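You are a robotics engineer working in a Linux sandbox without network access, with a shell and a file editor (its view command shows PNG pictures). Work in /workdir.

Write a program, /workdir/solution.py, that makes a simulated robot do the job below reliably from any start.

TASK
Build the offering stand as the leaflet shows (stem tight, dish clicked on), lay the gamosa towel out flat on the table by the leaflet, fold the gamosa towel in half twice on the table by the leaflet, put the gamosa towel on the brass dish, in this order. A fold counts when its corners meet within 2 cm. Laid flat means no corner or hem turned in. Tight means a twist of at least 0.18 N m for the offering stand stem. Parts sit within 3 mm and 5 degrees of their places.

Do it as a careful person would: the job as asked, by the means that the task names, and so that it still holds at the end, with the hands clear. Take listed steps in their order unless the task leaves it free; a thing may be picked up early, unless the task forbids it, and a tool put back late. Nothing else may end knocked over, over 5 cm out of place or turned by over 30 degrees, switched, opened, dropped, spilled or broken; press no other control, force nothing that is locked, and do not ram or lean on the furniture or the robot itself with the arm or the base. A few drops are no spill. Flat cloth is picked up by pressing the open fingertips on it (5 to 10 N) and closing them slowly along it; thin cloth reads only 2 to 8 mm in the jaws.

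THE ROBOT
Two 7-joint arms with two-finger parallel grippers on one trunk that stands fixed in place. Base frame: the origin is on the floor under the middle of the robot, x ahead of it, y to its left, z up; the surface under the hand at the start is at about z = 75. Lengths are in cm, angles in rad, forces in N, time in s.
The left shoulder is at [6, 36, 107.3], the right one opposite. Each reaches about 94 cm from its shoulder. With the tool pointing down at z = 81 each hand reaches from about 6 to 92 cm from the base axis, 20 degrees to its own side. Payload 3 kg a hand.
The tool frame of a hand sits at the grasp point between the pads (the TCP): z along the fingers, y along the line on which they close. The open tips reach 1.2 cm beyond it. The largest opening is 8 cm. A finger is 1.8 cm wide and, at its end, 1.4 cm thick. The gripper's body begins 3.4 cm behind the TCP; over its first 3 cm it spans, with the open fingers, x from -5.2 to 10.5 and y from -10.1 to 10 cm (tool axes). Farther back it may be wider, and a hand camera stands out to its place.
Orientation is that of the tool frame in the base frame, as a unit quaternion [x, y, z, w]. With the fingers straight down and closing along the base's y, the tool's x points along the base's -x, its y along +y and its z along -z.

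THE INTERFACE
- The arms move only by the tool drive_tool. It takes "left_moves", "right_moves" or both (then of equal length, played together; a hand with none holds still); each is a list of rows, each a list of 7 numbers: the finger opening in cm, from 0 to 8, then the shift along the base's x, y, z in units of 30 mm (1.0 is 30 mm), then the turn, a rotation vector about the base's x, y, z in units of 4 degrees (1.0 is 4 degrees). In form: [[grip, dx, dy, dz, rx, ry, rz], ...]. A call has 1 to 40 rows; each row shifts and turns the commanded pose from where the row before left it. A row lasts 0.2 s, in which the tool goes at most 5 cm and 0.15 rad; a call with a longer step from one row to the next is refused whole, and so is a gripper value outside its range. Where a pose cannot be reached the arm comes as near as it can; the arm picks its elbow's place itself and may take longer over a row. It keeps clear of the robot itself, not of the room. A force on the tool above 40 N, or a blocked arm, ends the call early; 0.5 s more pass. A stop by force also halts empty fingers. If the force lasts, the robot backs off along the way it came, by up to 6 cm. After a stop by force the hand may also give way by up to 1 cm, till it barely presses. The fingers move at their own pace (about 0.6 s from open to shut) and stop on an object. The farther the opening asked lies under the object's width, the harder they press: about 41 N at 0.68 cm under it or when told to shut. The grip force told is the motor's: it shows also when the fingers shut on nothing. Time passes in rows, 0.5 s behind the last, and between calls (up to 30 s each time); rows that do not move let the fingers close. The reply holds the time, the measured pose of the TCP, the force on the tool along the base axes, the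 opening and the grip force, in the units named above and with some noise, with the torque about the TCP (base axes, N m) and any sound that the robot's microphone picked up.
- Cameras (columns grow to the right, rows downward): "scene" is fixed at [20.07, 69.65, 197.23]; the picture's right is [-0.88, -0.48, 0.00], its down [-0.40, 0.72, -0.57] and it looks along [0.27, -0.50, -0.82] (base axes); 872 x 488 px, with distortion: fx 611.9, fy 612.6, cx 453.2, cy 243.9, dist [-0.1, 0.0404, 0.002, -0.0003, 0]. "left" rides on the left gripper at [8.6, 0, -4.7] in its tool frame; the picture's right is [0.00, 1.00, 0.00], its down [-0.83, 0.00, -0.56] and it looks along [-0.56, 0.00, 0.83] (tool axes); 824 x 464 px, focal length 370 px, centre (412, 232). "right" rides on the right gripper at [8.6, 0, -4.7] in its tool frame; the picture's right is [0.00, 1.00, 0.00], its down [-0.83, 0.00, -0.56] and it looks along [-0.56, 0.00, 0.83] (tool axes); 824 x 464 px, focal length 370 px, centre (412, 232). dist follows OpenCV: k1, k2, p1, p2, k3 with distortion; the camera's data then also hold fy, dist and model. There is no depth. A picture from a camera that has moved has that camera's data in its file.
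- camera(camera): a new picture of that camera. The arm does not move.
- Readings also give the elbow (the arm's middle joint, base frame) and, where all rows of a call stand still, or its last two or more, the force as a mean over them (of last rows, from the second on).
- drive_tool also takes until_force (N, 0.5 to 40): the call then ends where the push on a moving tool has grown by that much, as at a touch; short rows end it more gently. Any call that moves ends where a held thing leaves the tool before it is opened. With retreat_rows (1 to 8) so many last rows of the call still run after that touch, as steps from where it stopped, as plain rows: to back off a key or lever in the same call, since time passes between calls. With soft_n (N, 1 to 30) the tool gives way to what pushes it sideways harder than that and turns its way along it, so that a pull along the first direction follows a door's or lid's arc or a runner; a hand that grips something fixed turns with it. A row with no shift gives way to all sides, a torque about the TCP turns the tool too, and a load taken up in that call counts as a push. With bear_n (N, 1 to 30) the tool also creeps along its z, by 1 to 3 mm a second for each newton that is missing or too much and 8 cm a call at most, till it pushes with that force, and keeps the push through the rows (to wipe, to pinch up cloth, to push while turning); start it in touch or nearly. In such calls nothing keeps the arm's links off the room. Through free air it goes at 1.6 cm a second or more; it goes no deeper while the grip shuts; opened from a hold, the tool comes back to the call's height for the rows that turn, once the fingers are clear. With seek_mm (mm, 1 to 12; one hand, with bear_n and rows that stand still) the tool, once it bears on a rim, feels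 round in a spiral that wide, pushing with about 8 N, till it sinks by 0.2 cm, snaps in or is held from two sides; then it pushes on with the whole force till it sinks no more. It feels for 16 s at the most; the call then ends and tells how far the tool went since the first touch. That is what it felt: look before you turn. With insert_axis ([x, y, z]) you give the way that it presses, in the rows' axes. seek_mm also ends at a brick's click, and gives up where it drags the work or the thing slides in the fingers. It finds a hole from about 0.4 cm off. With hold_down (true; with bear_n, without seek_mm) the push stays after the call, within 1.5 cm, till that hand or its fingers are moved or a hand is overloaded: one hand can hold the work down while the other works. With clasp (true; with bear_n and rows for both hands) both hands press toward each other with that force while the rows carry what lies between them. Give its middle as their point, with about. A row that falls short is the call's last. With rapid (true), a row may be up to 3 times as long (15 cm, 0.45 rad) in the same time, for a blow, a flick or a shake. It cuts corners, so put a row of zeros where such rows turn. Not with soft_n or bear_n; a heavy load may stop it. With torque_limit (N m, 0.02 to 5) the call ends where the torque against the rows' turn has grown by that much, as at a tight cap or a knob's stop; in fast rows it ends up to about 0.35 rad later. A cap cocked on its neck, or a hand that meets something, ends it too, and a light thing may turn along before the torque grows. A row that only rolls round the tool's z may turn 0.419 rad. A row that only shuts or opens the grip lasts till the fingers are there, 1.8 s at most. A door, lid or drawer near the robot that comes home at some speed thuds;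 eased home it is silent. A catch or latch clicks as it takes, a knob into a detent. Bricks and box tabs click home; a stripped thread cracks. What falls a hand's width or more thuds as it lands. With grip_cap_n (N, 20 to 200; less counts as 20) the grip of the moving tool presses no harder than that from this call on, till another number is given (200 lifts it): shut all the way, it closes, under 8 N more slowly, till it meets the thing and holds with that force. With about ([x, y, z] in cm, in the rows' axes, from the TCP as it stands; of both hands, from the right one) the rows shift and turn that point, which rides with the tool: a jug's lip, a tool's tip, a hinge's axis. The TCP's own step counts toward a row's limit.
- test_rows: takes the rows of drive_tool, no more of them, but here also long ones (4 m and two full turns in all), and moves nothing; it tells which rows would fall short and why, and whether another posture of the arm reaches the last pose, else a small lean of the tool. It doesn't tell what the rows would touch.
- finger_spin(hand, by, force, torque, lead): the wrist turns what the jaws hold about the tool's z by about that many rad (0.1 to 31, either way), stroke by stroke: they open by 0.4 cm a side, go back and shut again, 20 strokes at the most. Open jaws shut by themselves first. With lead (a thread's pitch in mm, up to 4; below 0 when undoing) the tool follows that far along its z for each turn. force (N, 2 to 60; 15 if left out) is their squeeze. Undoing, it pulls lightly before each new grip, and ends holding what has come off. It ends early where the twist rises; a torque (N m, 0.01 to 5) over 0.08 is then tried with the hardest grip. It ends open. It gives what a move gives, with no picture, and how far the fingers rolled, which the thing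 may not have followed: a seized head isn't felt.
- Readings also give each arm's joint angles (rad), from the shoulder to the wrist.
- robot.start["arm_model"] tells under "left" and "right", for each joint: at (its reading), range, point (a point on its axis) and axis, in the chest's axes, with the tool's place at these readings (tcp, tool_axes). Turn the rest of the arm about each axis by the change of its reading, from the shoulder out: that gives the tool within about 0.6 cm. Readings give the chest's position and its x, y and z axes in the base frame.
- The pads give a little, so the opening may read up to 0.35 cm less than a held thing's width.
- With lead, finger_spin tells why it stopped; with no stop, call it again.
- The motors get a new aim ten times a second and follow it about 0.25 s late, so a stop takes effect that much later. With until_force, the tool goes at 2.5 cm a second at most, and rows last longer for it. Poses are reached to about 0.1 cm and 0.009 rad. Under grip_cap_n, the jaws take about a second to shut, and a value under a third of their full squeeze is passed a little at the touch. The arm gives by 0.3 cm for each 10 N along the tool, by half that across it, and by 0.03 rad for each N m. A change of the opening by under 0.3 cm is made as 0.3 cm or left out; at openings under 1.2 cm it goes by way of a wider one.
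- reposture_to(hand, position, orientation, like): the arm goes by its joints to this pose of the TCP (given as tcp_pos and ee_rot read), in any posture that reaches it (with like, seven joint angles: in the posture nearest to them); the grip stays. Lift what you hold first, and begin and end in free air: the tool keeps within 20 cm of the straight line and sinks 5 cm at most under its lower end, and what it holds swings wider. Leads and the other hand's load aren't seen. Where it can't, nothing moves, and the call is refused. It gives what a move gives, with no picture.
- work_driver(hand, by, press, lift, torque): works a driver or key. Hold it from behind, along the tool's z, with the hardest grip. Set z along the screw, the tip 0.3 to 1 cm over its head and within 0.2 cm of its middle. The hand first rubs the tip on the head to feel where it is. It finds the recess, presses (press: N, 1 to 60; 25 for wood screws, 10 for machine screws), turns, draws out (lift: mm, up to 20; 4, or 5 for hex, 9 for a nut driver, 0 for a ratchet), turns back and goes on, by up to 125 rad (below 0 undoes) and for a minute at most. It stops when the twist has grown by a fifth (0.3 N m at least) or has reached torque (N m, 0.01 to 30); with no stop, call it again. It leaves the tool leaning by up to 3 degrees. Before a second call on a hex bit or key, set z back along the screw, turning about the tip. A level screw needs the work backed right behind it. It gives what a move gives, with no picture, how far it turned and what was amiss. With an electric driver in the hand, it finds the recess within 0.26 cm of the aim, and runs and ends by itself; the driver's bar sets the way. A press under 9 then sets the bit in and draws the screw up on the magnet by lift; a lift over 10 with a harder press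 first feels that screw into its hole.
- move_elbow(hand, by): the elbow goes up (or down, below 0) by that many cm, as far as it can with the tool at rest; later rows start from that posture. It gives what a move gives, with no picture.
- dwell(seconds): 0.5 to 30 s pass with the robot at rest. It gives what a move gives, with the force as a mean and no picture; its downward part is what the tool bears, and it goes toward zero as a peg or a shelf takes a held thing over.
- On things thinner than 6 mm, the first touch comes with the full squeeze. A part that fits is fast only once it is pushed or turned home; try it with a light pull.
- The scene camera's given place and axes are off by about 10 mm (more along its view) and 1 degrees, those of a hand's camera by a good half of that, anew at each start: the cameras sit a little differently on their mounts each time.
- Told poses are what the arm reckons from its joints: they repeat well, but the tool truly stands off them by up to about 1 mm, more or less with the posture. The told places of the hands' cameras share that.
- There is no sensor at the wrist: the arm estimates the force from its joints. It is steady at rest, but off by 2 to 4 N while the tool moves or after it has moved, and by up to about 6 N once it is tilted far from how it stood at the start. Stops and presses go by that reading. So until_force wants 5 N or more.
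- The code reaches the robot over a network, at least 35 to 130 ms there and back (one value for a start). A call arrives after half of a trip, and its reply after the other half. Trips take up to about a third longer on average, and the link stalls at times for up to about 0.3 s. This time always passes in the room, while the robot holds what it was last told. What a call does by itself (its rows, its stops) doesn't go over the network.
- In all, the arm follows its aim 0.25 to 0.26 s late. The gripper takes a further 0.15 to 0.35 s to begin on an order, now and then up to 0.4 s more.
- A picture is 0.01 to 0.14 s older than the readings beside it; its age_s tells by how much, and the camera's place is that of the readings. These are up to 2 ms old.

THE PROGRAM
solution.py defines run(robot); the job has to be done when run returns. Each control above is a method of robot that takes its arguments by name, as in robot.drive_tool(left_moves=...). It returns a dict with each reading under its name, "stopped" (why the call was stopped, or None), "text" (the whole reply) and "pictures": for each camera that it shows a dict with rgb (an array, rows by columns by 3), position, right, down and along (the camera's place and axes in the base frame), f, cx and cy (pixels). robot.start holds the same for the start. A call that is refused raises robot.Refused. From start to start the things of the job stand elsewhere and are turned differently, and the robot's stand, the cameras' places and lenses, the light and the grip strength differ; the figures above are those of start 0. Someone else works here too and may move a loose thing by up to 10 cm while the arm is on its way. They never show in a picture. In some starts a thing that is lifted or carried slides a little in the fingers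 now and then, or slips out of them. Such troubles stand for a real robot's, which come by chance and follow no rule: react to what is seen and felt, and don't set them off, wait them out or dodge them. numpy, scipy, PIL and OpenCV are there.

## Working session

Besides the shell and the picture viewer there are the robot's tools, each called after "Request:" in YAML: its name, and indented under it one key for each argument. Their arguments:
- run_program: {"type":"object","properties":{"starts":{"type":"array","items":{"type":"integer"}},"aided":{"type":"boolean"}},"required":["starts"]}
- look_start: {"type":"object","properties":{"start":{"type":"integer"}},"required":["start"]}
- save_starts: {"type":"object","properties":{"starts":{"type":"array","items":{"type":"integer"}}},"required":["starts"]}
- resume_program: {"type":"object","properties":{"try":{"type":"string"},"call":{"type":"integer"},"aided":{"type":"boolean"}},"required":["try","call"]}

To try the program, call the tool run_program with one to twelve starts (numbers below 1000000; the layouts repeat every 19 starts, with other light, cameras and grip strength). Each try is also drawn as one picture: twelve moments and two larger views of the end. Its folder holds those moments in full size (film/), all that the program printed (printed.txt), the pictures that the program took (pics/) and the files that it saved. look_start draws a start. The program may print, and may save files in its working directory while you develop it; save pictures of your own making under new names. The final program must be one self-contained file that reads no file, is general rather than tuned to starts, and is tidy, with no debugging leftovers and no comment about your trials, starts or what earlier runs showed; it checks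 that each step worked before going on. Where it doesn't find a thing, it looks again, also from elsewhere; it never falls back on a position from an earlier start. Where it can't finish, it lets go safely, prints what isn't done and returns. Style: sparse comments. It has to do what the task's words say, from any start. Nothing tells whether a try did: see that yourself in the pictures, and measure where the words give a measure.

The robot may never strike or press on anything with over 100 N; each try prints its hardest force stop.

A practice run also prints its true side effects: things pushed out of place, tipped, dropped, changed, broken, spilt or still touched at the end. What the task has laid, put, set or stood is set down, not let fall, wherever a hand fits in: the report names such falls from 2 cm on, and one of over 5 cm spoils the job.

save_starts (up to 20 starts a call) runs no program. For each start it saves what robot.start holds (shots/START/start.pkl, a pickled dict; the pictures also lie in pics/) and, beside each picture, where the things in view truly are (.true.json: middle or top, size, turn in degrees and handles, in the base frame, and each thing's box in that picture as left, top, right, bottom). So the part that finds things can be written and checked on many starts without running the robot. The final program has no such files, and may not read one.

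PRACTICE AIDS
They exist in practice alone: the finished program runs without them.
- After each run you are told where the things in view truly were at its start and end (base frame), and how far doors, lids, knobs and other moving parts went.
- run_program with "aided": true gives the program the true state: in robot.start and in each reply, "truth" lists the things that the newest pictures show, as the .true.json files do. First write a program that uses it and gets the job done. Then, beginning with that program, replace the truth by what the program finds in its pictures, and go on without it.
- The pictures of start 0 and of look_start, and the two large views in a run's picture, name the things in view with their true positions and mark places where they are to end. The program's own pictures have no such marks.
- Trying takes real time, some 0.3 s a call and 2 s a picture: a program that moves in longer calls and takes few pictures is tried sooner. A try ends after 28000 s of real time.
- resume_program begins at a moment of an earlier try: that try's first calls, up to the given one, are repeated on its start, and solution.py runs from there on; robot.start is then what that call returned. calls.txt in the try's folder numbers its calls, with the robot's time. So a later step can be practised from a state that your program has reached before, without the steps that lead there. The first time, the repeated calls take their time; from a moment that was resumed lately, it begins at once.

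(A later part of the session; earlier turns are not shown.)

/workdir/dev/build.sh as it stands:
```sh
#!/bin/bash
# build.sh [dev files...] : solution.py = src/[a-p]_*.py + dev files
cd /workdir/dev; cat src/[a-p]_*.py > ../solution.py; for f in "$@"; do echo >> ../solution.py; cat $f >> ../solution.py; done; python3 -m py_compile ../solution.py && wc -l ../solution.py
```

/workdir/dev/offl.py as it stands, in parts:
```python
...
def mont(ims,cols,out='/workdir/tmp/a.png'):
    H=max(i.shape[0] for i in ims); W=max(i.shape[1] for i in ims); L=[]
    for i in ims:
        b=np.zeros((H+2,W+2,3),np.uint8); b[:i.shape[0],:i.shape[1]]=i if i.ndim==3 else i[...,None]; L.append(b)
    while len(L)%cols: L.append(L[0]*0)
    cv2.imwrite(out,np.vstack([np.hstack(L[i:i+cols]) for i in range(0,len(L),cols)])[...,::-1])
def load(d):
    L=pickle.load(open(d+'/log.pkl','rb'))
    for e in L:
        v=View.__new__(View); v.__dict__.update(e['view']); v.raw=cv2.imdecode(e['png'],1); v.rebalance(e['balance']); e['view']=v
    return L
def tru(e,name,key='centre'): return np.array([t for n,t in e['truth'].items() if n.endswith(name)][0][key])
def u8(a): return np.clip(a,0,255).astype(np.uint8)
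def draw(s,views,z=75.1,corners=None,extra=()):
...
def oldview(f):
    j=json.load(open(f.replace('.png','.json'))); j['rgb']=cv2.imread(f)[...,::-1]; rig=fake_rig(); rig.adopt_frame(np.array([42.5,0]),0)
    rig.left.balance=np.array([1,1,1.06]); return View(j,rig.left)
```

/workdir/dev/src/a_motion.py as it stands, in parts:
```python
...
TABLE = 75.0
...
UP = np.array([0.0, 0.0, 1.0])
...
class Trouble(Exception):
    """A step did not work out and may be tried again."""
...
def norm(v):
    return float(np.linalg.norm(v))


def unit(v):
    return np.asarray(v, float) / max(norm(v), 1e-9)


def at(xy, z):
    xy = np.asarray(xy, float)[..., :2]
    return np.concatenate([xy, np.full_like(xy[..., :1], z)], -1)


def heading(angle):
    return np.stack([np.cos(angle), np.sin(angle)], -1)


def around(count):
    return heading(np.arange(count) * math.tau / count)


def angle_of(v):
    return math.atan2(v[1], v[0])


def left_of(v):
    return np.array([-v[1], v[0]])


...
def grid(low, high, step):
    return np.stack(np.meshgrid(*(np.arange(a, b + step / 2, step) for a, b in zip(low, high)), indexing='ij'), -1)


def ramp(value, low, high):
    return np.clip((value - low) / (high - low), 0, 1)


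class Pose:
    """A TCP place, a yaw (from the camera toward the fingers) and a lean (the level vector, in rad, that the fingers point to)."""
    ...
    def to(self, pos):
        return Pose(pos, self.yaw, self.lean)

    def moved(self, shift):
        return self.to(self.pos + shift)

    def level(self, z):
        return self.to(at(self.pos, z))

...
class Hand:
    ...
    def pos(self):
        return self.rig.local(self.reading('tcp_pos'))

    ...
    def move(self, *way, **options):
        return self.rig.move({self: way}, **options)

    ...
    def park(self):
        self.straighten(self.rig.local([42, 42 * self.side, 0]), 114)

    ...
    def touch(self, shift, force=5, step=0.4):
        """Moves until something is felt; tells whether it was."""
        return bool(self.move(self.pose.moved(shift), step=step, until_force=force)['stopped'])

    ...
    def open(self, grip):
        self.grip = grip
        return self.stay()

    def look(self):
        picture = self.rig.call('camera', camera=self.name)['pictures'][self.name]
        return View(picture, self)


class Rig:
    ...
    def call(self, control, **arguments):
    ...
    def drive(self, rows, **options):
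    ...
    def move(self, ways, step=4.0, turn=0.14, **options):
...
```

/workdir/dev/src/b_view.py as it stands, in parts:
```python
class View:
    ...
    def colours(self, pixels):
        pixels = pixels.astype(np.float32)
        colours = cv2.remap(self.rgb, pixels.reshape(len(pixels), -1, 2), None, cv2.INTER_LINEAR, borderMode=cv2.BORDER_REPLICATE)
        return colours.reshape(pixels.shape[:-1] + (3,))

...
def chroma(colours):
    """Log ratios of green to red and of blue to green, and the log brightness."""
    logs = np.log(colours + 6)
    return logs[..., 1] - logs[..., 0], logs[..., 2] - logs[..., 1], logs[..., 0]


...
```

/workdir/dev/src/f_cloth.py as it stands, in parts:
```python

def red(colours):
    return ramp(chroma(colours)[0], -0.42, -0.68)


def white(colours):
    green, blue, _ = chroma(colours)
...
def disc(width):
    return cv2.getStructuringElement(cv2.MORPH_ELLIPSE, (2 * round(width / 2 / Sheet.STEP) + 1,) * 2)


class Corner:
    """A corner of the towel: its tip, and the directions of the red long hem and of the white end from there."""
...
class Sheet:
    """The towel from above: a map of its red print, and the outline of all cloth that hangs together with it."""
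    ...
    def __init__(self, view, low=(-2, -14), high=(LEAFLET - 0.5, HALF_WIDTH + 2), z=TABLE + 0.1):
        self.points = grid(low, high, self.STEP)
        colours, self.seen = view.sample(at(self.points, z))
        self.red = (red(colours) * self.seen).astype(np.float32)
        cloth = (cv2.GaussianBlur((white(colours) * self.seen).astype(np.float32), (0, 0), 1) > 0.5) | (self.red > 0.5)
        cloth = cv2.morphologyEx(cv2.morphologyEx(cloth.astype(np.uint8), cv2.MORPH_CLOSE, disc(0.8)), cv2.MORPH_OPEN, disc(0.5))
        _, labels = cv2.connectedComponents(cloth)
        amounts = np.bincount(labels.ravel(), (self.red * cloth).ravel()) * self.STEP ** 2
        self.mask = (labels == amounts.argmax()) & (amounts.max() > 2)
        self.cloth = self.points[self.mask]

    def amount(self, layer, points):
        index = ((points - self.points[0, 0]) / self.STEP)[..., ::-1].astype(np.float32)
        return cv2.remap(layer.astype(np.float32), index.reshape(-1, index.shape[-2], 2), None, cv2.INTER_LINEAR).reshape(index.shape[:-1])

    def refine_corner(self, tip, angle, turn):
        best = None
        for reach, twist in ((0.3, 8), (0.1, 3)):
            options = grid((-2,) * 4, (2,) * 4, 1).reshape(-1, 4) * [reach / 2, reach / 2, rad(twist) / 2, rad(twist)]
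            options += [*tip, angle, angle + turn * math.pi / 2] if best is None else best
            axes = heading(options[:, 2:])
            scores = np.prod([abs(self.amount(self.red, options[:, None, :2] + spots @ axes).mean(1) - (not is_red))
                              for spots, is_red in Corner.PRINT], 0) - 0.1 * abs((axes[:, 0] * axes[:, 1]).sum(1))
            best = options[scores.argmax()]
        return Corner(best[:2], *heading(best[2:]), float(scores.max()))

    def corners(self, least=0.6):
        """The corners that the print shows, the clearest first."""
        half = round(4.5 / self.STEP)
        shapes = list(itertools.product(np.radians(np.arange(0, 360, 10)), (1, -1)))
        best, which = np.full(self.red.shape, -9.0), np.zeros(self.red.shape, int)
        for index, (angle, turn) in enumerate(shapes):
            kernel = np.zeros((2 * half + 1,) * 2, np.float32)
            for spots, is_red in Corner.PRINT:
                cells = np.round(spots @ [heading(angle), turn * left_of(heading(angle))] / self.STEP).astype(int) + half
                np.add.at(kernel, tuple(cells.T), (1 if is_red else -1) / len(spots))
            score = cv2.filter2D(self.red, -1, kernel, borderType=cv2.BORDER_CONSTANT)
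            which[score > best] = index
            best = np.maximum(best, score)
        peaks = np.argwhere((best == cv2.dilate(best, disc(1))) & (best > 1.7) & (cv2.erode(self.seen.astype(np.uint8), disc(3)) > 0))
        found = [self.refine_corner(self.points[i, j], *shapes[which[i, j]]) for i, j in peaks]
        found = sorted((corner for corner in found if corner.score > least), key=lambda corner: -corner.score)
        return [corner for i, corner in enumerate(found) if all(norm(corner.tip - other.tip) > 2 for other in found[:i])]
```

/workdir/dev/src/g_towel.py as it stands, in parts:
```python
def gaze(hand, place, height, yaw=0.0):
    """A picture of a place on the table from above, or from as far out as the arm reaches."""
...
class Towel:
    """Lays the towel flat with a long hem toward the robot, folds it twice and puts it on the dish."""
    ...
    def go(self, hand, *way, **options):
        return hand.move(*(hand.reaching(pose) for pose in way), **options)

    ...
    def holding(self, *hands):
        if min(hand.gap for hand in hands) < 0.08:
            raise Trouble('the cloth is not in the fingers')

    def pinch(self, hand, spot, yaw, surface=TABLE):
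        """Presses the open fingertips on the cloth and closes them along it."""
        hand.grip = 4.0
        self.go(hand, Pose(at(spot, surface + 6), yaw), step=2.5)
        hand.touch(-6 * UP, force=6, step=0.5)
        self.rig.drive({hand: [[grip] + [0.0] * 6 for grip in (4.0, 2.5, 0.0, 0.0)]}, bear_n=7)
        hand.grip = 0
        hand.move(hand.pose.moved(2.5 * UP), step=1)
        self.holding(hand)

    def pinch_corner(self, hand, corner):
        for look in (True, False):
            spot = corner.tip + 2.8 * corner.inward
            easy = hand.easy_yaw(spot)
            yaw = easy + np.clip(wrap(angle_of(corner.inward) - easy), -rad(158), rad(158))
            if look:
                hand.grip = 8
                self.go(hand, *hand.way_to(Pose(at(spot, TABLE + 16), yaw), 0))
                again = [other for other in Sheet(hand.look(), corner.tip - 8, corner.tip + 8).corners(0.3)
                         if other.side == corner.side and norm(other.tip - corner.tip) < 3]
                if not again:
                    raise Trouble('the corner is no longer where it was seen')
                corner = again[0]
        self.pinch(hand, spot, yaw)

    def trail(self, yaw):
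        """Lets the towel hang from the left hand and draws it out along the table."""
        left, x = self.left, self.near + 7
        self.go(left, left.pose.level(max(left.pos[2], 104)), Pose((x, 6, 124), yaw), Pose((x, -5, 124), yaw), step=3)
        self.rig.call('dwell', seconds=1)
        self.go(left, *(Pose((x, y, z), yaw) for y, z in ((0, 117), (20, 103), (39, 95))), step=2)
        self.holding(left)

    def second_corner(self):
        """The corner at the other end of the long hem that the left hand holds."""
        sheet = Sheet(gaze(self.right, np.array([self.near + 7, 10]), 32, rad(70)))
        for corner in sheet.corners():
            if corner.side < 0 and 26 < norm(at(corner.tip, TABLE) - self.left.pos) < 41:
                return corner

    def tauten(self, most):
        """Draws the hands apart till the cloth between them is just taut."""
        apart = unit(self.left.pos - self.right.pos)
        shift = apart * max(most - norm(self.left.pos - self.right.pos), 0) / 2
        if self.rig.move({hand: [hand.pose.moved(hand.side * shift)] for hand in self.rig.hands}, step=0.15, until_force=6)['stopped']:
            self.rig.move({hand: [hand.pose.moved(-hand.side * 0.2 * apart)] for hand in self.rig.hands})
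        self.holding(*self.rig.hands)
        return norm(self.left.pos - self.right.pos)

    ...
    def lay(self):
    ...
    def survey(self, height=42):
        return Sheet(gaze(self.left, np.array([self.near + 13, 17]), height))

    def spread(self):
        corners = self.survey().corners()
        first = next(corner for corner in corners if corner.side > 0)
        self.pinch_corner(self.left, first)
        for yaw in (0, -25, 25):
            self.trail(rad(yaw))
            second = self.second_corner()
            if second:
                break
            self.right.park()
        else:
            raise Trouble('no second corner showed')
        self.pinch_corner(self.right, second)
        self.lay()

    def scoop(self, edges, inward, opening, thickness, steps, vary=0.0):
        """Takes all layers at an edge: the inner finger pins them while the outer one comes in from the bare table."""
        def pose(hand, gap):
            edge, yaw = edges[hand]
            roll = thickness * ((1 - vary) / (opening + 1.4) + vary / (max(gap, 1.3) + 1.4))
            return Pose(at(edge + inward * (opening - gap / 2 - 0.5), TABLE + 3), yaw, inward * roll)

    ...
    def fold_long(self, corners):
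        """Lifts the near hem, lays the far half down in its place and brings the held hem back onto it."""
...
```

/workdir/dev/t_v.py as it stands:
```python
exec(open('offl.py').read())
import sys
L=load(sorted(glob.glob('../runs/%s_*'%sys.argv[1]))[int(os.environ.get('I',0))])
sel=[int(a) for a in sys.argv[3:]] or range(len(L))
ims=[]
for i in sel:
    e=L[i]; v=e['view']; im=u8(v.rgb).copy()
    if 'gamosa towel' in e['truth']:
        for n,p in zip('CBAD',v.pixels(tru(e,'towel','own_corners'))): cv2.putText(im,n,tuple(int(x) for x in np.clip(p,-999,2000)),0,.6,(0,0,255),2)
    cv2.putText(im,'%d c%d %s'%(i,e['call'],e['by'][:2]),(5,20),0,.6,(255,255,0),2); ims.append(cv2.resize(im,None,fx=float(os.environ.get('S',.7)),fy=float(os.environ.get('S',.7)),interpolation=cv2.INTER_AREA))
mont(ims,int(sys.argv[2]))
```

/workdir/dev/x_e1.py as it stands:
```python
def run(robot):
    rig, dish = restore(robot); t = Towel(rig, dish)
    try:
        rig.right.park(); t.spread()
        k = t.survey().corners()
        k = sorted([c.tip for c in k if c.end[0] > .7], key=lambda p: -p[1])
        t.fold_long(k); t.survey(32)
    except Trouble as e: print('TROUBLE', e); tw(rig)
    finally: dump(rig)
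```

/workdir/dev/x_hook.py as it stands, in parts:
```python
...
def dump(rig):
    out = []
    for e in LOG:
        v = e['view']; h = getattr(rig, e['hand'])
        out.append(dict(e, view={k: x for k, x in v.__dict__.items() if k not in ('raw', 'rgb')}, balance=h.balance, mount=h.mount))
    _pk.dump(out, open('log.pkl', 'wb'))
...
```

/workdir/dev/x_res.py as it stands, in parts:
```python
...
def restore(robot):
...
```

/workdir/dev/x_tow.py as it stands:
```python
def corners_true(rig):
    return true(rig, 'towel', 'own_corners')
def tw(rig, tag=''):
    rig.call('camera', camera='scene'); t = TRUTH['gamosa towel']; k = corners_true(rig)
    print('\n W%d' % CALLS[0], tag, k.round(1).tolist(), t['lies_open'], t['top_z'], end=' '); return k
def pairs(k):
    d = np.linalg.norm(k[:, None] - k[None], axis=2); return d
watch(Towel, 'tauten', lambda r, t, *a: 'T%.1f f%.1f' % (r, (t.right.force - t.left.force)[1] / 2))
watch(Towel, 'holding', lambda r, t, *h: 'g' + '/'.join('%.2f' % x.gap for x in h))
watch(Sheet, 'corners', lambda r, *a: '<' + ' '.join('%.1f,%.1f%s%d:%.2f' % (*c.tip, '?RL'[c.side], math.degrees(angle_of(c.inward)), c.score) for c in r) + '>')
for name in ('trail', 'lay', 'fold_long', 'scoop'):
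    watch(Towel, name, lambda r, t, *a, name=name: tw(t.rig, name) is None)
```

View /workdir/tmp/a.png

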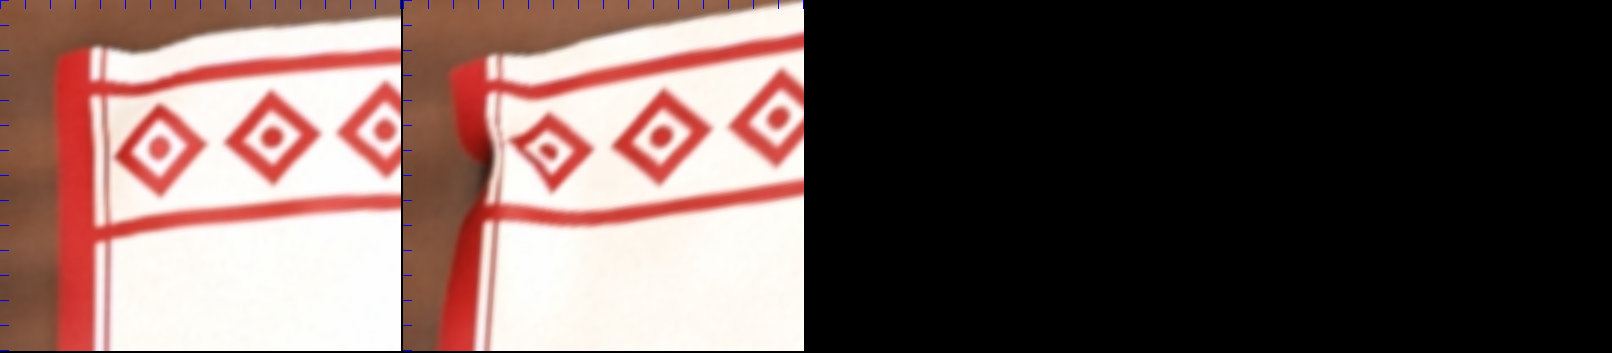

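```bash
cd /workdir/dev; python3 - <<'E'
s=open('src/f_cloth.py').read()
s=s.replace('''def red(colours):
    return ramp(chroma(colours)[0], -0.42, -0.68)
''','''def red(colours):
    """How red each place of a map is against the reddest near it; wood, white and glare give none."""
    excess = np.maximum(colours[..., 0] - colours[..., 1] - 2 * np.maximum(colours[..., 1] - colours[..., 2], 0), 0)
    return ramp(excess / np.maximum(cv2.dilate(excess, disc(1)), 0.3 * colours[..., 0] + 10), 0.25, 0.65)
''')
s=s.replace('''        return Corner(best[:2], *heading(best[2:]), float(scores.max()))
''','''        axes = heading(best[2:])
        diamond = self.amount(self.diamonds, best[:2] + grid((3.6, 3.3), (5.2, 5.1), 0.1).reshape(-1, 2) @ axes).max()
        return Corner(best[:2], *axes, float(scores.max() * (0.5 + 0.5 * ramp(diamond, 0.2, 0.5))))
''')
s=s.replace('''        self.cloth = self.points[self.mask]
''','''        self.cloth = self.points[self.mask]
        dot, gap, frame = (self.filtered([(np.vstack([radius * around(24) for radius in radii]), True)])
                           for radii in ((0.1, 0.25), (0.7,), (1.15, 1.25)))
        self.diamonds = np.minimum(dot, frame) - gap

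    def filtered(self, pattern):
        half = round(4.5 / self.STEP)
        kernel = np.zeros((2 * half + 1,) * 2, np.float32)
        for spots, is_red in pattern:
            np.add.at(kernel, tuple(np.round(spots / self.STEP).astype(int).T + half), (1 if is_red else -1) / len(spots))
        return cv2.filter2D(self.red, -1, kernel, borderType=cv2.BORDER_CONSTANT)
''')
a=s.index("        half = round(4.5 / self.STEP)\n        shapes"); b=s.index("        peaks =")
s=s[:a]+'''        shapes = list(itertools.product(np.radians(np.arange(0, 360, 10)), (1, -1)))
        scores = np.array([self.filtered([(spots @ [heading(angle), turn * left_of(heading(angle))], is_red) for spots, is_red in Corner.PRINT])
                           for angle, turn in shapes])
        best, which = scores.max(0), scores.argmax(0)
'''+s[b:]
open('src/f_cloth.py','w').write(s)
E
cat > t_sh.py <<'E'
exec(open('offl.py').read())
ims=[]
def add(v,extra=()):
    s=Sheet(v); a=draw(s,[v],corners=s.corners(.25),extra=extra); ims.append(a[:,100:]); return s
L=load('../runs/055_start100')
for e in L: add(e['view'],tru(e,'towel','own_corners'))
s=Sheet(L[0]['view']); ims.append(u8(s.red*255)[:,100:]); ims.append(u8(s.diamonds*400)[:,100:])
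for d in (100,101,102,103,104,105,106,108,110,114):
    e=[e for e in load('../runs/048_start%d'%d) if e.get('tag')=='towel'][0]; add(e['view'],tru(e,'towel','own_corners'))
for f in ('016_start2/pics/223_right','019_start2/pics/269_left'): add(oldview('../runs/'+f+'.png'))
add(oldview(sorted(glob.glob('../runs/046_start2/pics/*left.png'))[-1]))
mont(ims,5)
E
python3 t_sh.py
```

```text
(no output)
```

View /workdir/tmp/a.png

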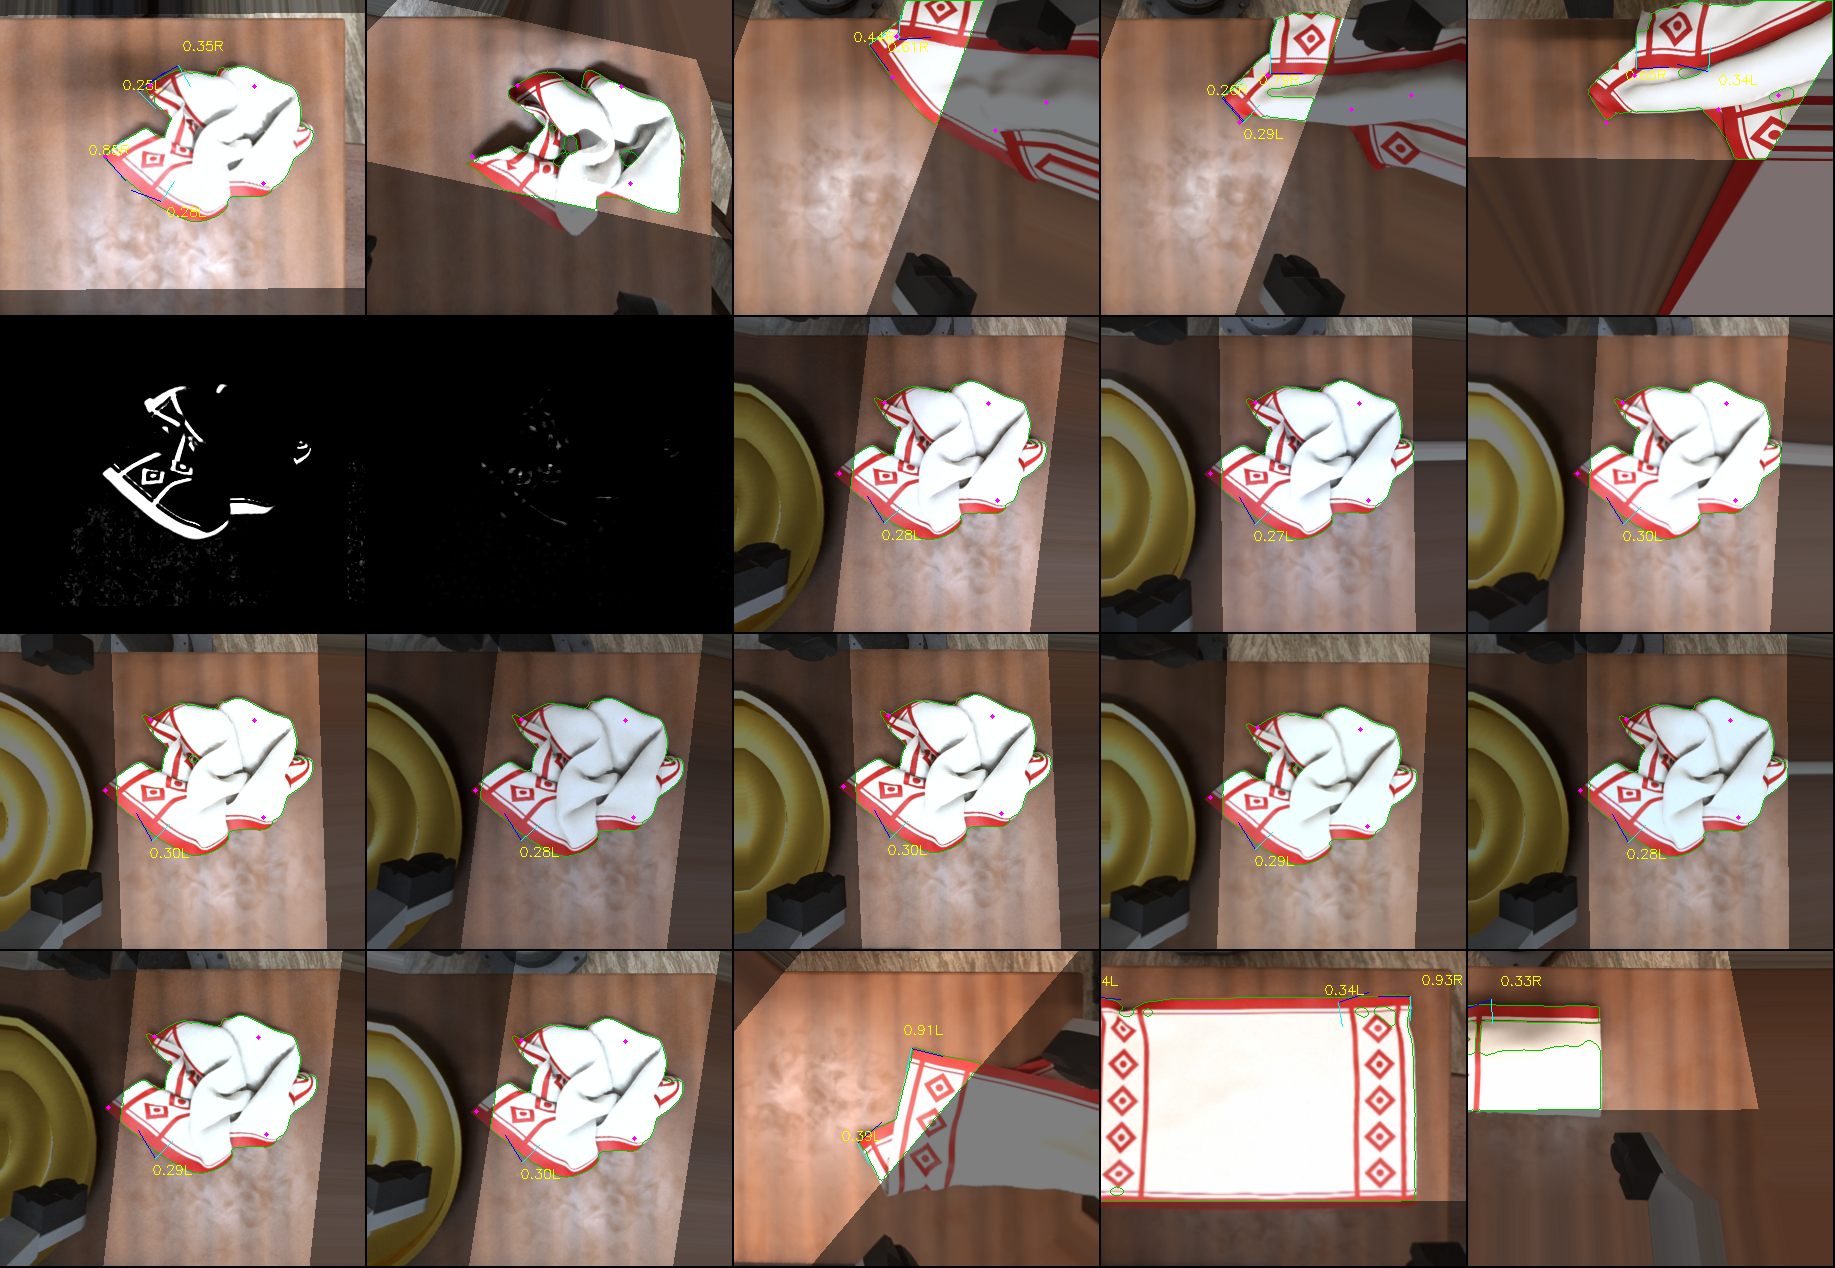

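```bash
cd /workdir/dev; sed -i 's/left, x = self.left, self.near + 7/left, x = self.left, 15/; s/Pose((x, -5, 124), yaw)/Pose((x, -3, 124), yaw)/; s/np.array(\[self.near + 7, 10\]), 32, rad(70)/np.array([15, 15]), 34, rad(70)/; s/((0, 117), (20, 103), (39, 95))/((2, 117), (21, 103), (39, 95))/' src/g_towel.py; ./build.sh x_hook.py x_res.py x_tow.py x_e1.py
```

```text
1319 ../solution.py
```

Request:
resume_program:
  try: "050_start100"
  call: 192
  aided: true

```text
start 100: the program ran to its end; ended at 380 s after 38 calls; force stops 0; side effects: xo towel is still touched; picture: runs/056_start100/film.png
truly, at the start (base frame, cm): offering stand foot middle [61.0, -39.9, 80.3], turned -91.0 degrees; petal ring middle [43.5, -27.0, 75.6], turned 20.0 degrees; silver collar middle [43.2, -37.3, 76.0], turned -3.0 degrees; offering stand stem middle [45.6, -47.0, 77.5], turned -105.0 degrees; brass dish middle [59.0, -14.0, 76.7], turned -90.0 degrees; gamosa towel middle [52.5, 16.8, 76.9], its own corners [[46.2, 20.7, 76.1], [46.1, 7.8, 78.3], [55.0, 2.1, 76.1], [58.4, 21.9, 75.1]], 28% lying open; table by the leaflet top [59.5, -10.0, 75.0], turned -90.0 degrees; brass dish top [59.0, -14.0, 76.5], turned -90.0 degrees
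truly, at the end (base frame, cm): offering stand foot middle [61.0, -40.3, 80.3], turned -83.0 degrees; brass dish middle [61.0, -40.3, 91.7], turned -123.0 degrees; gamosa towel middle [56.9, 18.1, 79.9], its own corners [[62.4, 3.8, 75.1], [56.5, 31.7, 75.1], [49.8, 28.3, 94.8], [53.0, 10.2, 75.1]], 29% lying open; table by the leaflet top [59.5, -10.0, 75.0], turned -90.0 degrees; brass dish top [61.0, -40.3, 91.5], turned -123.0 degrees
<17.4,11.4R85:0.82> <23.8,19.0L-161:0.42 17.8,12.0R88:0.40> g0.23 g0.22 
 W13 trail [[25.9, 13.0, 75.1], [18.2, 40.2, 75.1], [12.2, 39.1, 94.9], [15.0, 19.2, 75.1]] 0.3 94.9 <> g0.23 
 W22 trail [[21.0, 6.3, 75.1], [20.6, 36.0, 75.1], [12.6, 40.3, 95.0], [17.5, 18.0, 75.1]] 0.26 95.0 <> g0.23 
 W31 trail [[24.9, 13.3, 75.1], [19.0, 41.2, 75.1], [12.3, 37.9, 94.8], [15.5, 19.7, 75.1]] 0.29 94.8 <> TROUBLE no second corner showed

 W37  [[24.9, 13.3, 75.1], [19.0, 41.2, 75.1], [12.3, 37.8, 94.8], [15.5, 19.7, 75.1]] 0.29 94.8
```

```bash
cd /workdir/dev; S=.6 python3 t_v.py 056 3
```

```text
(no output)
```

View /workdir/tmp/a.png

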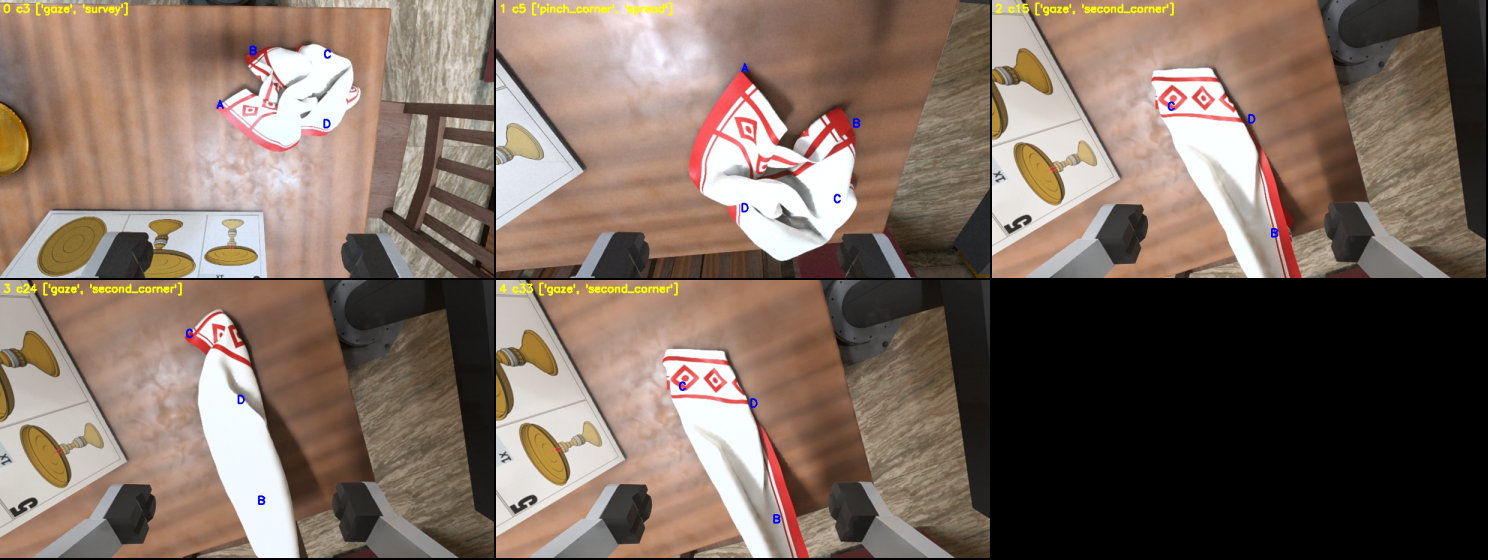

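```bash
cd /workdir/dev; tail -n 42 ../runs/056_start100/calls.txt | head -18; python3 - <<'E'
s=open('src/g_towel.py').read()
a=s.index("    def second_corner(self):"); b=s.index("    def tauten(")
s=s[:a]+'''    def turn_out(self, sheet):
        """Lifts the trailing end and lays it away from the robot, which brings the side of the long hem on top."""
        left, right = self.left.pos, self.right
        away = np.linalg.norm(sheet.cloth - left[:2], axis=1)
        end = sheet.cloth[abs(away - away.max() + 3.5) < 0.5].mean(0)
        self.pinch(right, end, angle_of(left[:2] - end))
        start = Pose(left + unit(np.array([9, end[1], 101]) - left) * (norm(right.pos - left) - 2), rad(90))
        self.go(right, start, step=2.5)
        if right.touch(unit(start.pos - left) * (43 - norm(start.pos - left)), force=6, step=0.4):
            right.move(right.pose.moved(unit(left - right.pos)))
        span = norm(right.pos - left)
        self.holding(*self.rig.hands)
        self.go(right, *(Pose((x, left[1] - math.sqrt(span ** 2 - (x - left[0]) ** 2 - (z - left[2]) ** 2), z), rad(90))
                         for x, z in ((7, 98), (14, 91), (21, 84), (26, 79.5))), step=1.5)
        right.open(7)
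        right.move(right.pose.level(96))

    def second_corner(self):
        """Finds the corner at the other end of the long hem that the left hand holds."""
        for turns_left in (2, 1, 0):
            self.right.grip = 8
            sheet = Sheet(gaze(self.right, np.array([16, 13]), 34, rad(70)))
            for corner in sheet.corners():
                toward = self.left.pos - at(corner.tip, TABLE)
                if corner.side < 0 and 26 < norm(toward) < 41 and corner.hem @ unit(toward[:2]) > 0.5:
                    return corner
            if turns_left:
                self.turn_out(sheet)
        raise Trouble('no second corner showed')

'''+s[b:]
a=s.index("        for yaw in (0, -25, 25):"); b=s.index("        self.lay()\n")
s=s[:a]+'''        self.trail(0)
        self.pinch_corner(self.right, self.second_corner())
'''+s[b:]
open('src/g_towel.py','w').write(s)
E
sed -i "s/('trail', 'lay'/('trail', 'turn_out', 'lay'/" x_tow.py
cat > x_e1.py <<'E'
def run(robot):
    rig, dish = restore(robot); t = Towel(rig, dish)
    try:
        t.pinch_corner(t.right, t.second_corner()); t.lay()
        k = t.survey().corners()
        k = sorted([c.tip for c in k if c.end[0] > .7], key=lambda p: -p[1])
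        t.fold_long(k); t.survey(32)
    except Trouble as e: print('TROUBLE', e); tw(rig)
    finally: dump(rig)
E
./build.sh x_hook.py x_res.py x_tow.py x_e1.py
```

```text
189 289.4 s drive_tool
190 289.5 s test_rows
191 291.9 s drive_tool
192 292.0 s camera
193 292.2 s camera
194 294.7 s reposture_to
195 298.5 s drive_tool
196 298.7 s camera
197 303.1 s drive_tool
198 303.2 s camera
199 304.9 s drive_tool
200 307.7 s drive_tool
201 310.8 s drive_tool
202 312.0 s drive_tool
203 317.2 s drive_tool
204 318.9 s dwell
205 324.9 s drive_tool
206 325.0 s camera
1335 ../solution.py
```

Request:
resume_program:
  try: "056_start100"
  call: 205
  aided: true

```text
start 100: the program ran to its end; ended at 374 s after 23 calls; force stops 0; side effects: xo towel is still touched; picture: runs/057_start100/film.png
truly, at the start (base frame, cm): offering stand foot middle [61.0, -39.9, 80.3], turned -91.0 degrees; petal ring middle [43.5, -27.0, 75.6], turned 20.0 degrees; silver collar middle [43.2, -37.3, 76.0], turned -3.0 degrees; offering stand stem middle [45.6, -47.0, 77.5], turned -105.0 degrees; brass dish middle [59.0, -14.0, 76.7], turned -90.0 degrees; gamosa towel middle [52.5, 16.8, 76.9], its own corners [[46.2, 20.7, 76.1], [46.1, 7.8, 78.3], [55.0, 2.1, 76.1], [58.4, 21.9, 75.1]], 28% lying open; table by the leaflet top [59.5, -10.0, 75.0], turned -90.0 degrees; brass dish top [59.0, -14.0, 76.5], turned -90.0 degrees
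truly, at the end (base frame, cm): brass dish middle [61.0, -40.3, 91.7], turned -123.0 degrees; gamosa towel middle [57.6, 17.2, 79.6], its own corners [[64.5, -3.9, 75.7], [56.0, 28.8, 75.1], [49.7, 29.5, 95.0], [48.0, 5.1, 75.1]], 33% lying open; table by the leaflet top [59.5, -10.0, 75.0], turned -90.0 degrees; brass dish top [61.0, -40.3, 91.5], turned -123.0 degrees; offering stand leaflet middle [85.0, -10.0, 88.3], turned -90.0 degrees
<> g0.27 g0.23/0.27 
 W13 turn_out [[27.0, 5.6, 75.7], [18.5, 38.3, 75.1], [12.2, 39.0, 95.0], [11.0, 14.7, 75.1]] 0.32 95.0 <11.2,14.4L24:0.86> <14.2,22.7R-59:0.93 11.4,14.6L22:0.86> TROUBLE the cloth is not in the fingers

 W22  [[27.0, 5.6, 75.7], [18.5, 38.3, 75.1], [12.2, 39.0, 95.0], [10.5, 14.6, 75.1]] 0.33 95.0
```

```bash
cd /workdir/dev; S=.6 python3 t_v.py 057 3
```

```text
(no output)
```

View /workdir/tmp/a.png

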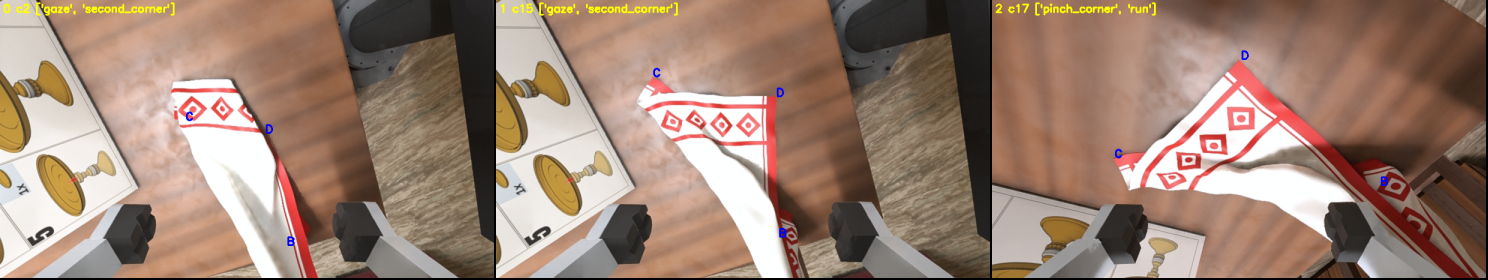

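```bash
cd /workdir/dev; tail -n 12 ../runs/057_start100/calls.txt; sed -i 's/(cv2.erode(self.seen.astype(np.uint8), disc(3)) > 0)/(cv2.erode(self.seen.astype(np.uint8), disc(3), borderValue=0) > 0)/' src/f_cloth.py
cat > x_e1.py <<'E'
def run(robot):
    rig, dish = restore(robot); t = Towel(rig, dish); h = t.right
    try:
        for inset, seq, f in ((2.8, (4, 2.5, 0, 0), 7), (3.5, (4, 2.5, 0, 0), 7), (3.5, (5, 4, 3, 2, 1.3, 0, 0), 7), (2.8, (4, 3.3, 2.6, 2, 1.3, 0, 0), 7),
                              (3.5, (5, 2.5, 0, 0), 9), (4, (5, 3, 0, 0), 5)):
            h.grip = 8; h.move(h.pose.level(88))
            c = [c for c in Sheet(h.look(), h.pos[:2] - 14, h.pos[:2] + 10).corners(.3) if c.side < 0][0]
            h.grip = seq[0]; h.move(Pose(at(c.tip + inset * c.inward, 79), angle_of(c.inward)))
            h.touch(-4 * UP, force=6, step=.5); z = h.pos[2]
            r = rig.drive({h: [[float(g)] + [0.0] * 6 for g in seq]}, bear_n=f); h.grip = 0
            print('\n', inset, seq, f, 'z', z, h.pos[2], h.gap, h.force, end=' '); h.look()
            h.move(h.pose.moved(2.5 * UP), step=1); print('->', h.gap); h.look()
            h.open(7)
    except Trouble as e: print('TROUBLE', e); tw(rig)
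    finally: dump(rig)
E
./build.sh x_hook.py x_res.py x_tow.py x_e1.py
```

```text
217 359.0 s drive_tool
218 360.6 s drive_tool
219 360.7 s camera
220 362.6 s drive_tool
221 362.7 s camera
222 365.9 s drive_tool
223 366.1 s camera
224 367.7 s drive_tool
225 370.6 s drive_tool
226 372.6 s drive_tool
227 373.8 s drive_tool
228 374.0 s camera
1341 ../solution.py
```

Request:
resume_program:
  try: "057_start100"
  call: 223
  aided: true

```text
start 100: the program ran to its end; ended at 451 s after 55 calls; force stops 0; side effects: xo towel is still touched; picture: runs/058_start100/film.png
truly, at the start (base frame, cm): offering stand foot middle [61.0, -39.9, 80.3], turned -91.0 degrees; petal ring middle [43.5, -27.0, 75.6], turned 20.0 degrees; silver collar middle [43.2, -37.3, 76.0], turned -3.0 degrees; offering stand stem middle [45.6, -47.0, 77.5], turned -105.0 degrees; brass dish middle [59.0, -14.0, 76.7], turned -90.0 degrees; gamosa towel middle [52.5, 16.8, 76.9], its own corners [[46.2, 20.7, 76.1], [46.1, 7.8, 78.3], [55.0, 2.1, 76.1], [58.4, 21.9, 75.1]], 28% lying open; table by the leaflet top [59.5, -10.0, 75.0], turned -90.0 degrees; brass dish top [59.0, -14.0, 76.5], turned -90.0 degrees
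truly, at the end (base frame, cm): offering stand foot middle [61.0, -40.3, 80.3], turned -83.0 degrees; brass dish middle [61.0, -40.3, 91.7], turned -123.0 degrees; gamosa towel middle [56.2, 17.8, 79.5], its own corners [[63.5, -4.2, 75.1], [56.0, 28.9, 75.1], [49.7, 29.5, 95.0], [42.6, 7.3, 75.3]], 40% lying open; table by the leaflet top [59.5, -10.0, 75.0], turned -90.0 degrees; brass dish top [61.0, -40.3, 91.5], turned -123.0 degrees; offering stand leaflet middle [85.0, -10.0, 88.3], turned -90.0 degrees
<11.3,14.6L22:0.84> 
 2.8 (4, 2.5, 0, 0) 7 z 76.46 76.44 0.0 [-0.39 -0.73  6.75] -> 0.0
<11.1,14.6L22:0.98> 
 3.5 (4, 2.5, 0, 0) 7 z 76.46 76.43 0.22 [ 1.62 -0.24  6.68] -> 0.22
<9.8,15.2L18:0.97> 
 3.5 (5, 4, 3, 2, 1.3, 0, 0) 7 z 76.47 76.44 0.27 [ 1.44 -1.39  6.91] -> 0.27
<8.2,15.8L17:0.97 12.8,23.5R-82:0.30> 
 2.8 (4, 3.3, 2.6, 2, 1.3, 0, 0) 7 z 76.46 76.42 0.29 [ 0.67 -1.25  6.83] -> 0.27
<7.4,15.5L20:0.98> 
 3.5 (5, 2.5, 0, 0) 9 z 76.47 76.42 0.23 [0.2  0.29 8.34] -> 0.23
<6.6,15.6L23:0.88> 
 4 (5, 3, 0, 0) 5 z 76.47 76.43 0.29 [-0.64 -0.53  4.85] -> 0.25
```

```bash
cd /workdir/dev; S=.5 python3 t_v.py 058 3
```

```text
(no output)
```

View /workdir/tmp/a.png

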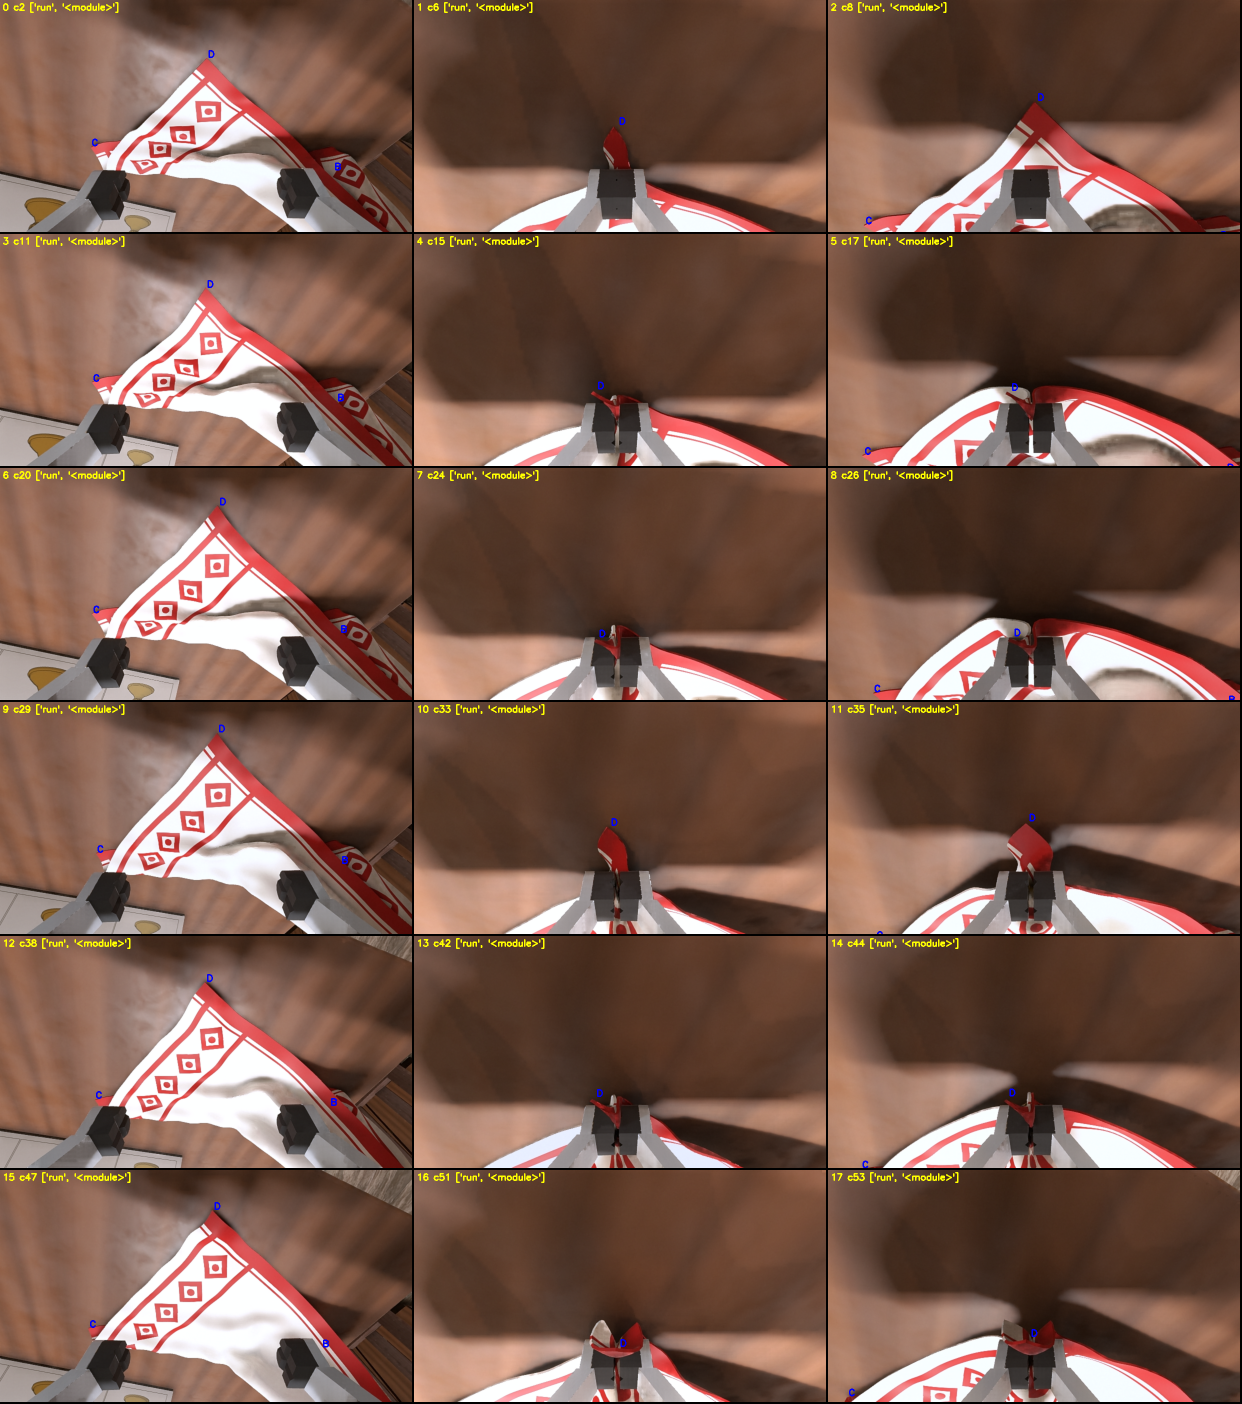

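```bash
cd /workdir/dev
python3 - <<'E'
s=open('src/f_cloth.py').read()
s+='''
    def edge(self, point, direction):
        """Where the cloth ends on the line from a point in a direction."""
        offsets = self.cloth - point
        offsets = offsets[abs(offsets @ left_of(direction)) < 1]
        if not len(offsets):
            raise Trouble('the edge of the towel was not found')
        return point + direction * np.percentile(offsets @ direction, 99.5)
'''
open('src/f_cloth.py','w').write(s)
s=open('src/g_towel.py').read()
s=s.replace("""        hand.grip = 4.0
        self.go(hand, Pose(at(spot, surface + 6), yaw), step=2.5)""","""        hand.grip = 4.4
        self.go(hand, Pose(at(spot, surface + 6), yaw), step=2.5)""")
s=s.replace("for grip in (4.0, 2.5, 0.0, 0.0)]","for grip in (4.4, 3.3, 2.3, 1.3, 0.0, 0.0)]").replace("corner.tip + 2.8 * corner.inward","corner.tip + 3.3 * corner.inward")
s+='''
    def fold_short(self, sheet, tips):
        """Turns the left end over onto the right one; the tilt at the end lets the held hem flip forward."""
        hand, along = self.left, unit(tips[0] - tips[1])
        inward = -left_of(along)
        yaw = angle_of(inward)
        goal = sheet.edge(tips[1] + 6 * inward, -along) + 6 * along
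        self.scoop({hand: (sheet.edge(tips[0] + 6 * inward, along), yaw)}, -along, 4.6, 0.3, 4, 1.0)
        start, end = hand.pos[:2], goal - 1.6 * along
        arc = [Pose(at(start + (end - start) * (1 - math.cos(part * math.pi)) / 2, 78.3 + 2.2 * part + 13 * math.sin(part * math.pi)), yaw)
               for part in np.linspace(0.1, 0.8, 8)]
        hand.move(*arc, step=1.5)
        hand.move(Pose(at(goal + along, 83), yaw, along * rad(38)), Pose(at(goal, 80.3), yaw, along * rad(38)), step=1)
        self.holding(hand)
        hand.open(3)
        hand.move(hand.pose.moved(at(-3 * along, 0)), step=0.7)
        hand.move(Pose(hand.pos + 4 * UP, yaw))
        hand.grip = 8

    def offer(self, sheet):
        """Takes the packet by its open end and trails it down onto the dish."""
        hand = self.right
        self.left.park()
        place = sheet.cloth.mean(0)
        sheet = Sheet(gaze(hand, place, 28), place - 16, place + 16, TABLE + 0.4)
        tips = [corner for corner in sheet.corners(0.35) if corner.side < 0]
        along = tips[0].hem
        inward = -left_of(along)
        edge = sheet.edge(tips[0].tip + 5 * inward, -along)
        self.scoop({hand: (edge, angle_of(inward))}, along, 5.5, 0.42, 5, 0.5)
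        start = hand.pose
        self.go(hand, *(start.to(at(start.pos[:2] + along * ahead, z)) for ahead, z in ((3, 90), (6, 98), (6, 116))), step=2)
        over = self.dish - [1.6, 0]
        self.go(hand, Pose(at(over + [0, 11], 115), 0), step=2)
        self.rig.call('dwell', seconds=1)
        self.go(hand, *(Pose(at(over + [0, y], z), 0) for y, z in ((10, 112), (7, 109), (0, 102), (-5.5, 96), (-7, 95))), step=1.2)
        self.holding(hand)
        hand.open(7)
        hand.move(hand.pose.level(104))
        hand.grip = 8
        return Sheet(gaze(hand, self.dish, 45), self.dish - 17, self.dish + 17, 91.9)
'''
open('src/g_towel.py','w').write(s)
E
sed -i "s/'fold_long', 'scoop'/'fold_long', 'fold_short', 'offer'/" x_tow.py
cat > x_e1.py <<'E'
def near_tips(s): return sorted([c.tip for c in s.corners(.4) if c.end[0] > .7], key=lambda p: -p[1])
def run(robot):
    rig, dish = restore(robot); t = Towel(rig, dish)
    try:
        t.pinch_corner(t.right, t.second_corner()); t.lay()
        t.fold_long(near_tips(t.survey()))
        s = Sheet(gaze(t.left, np.array([t.near + 6.5, 18]), 30), z=TABLE + .25); t.fold_short(s, near_tips(s))
        s = Sheet(gaze(t.left, np.array([t.near + 6.5, 7]), 30), z=TABLE + .4); s.corners(.3); t.offer(s).corners(.3)
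    except Trouble as e: print('TROUBLE', e); tw(rig)
    finally: dump(rig)
E
./build.sh x_hook.py x_res.py x_tow.py x_e1.py
```

```text
1385 ../solution.py
```

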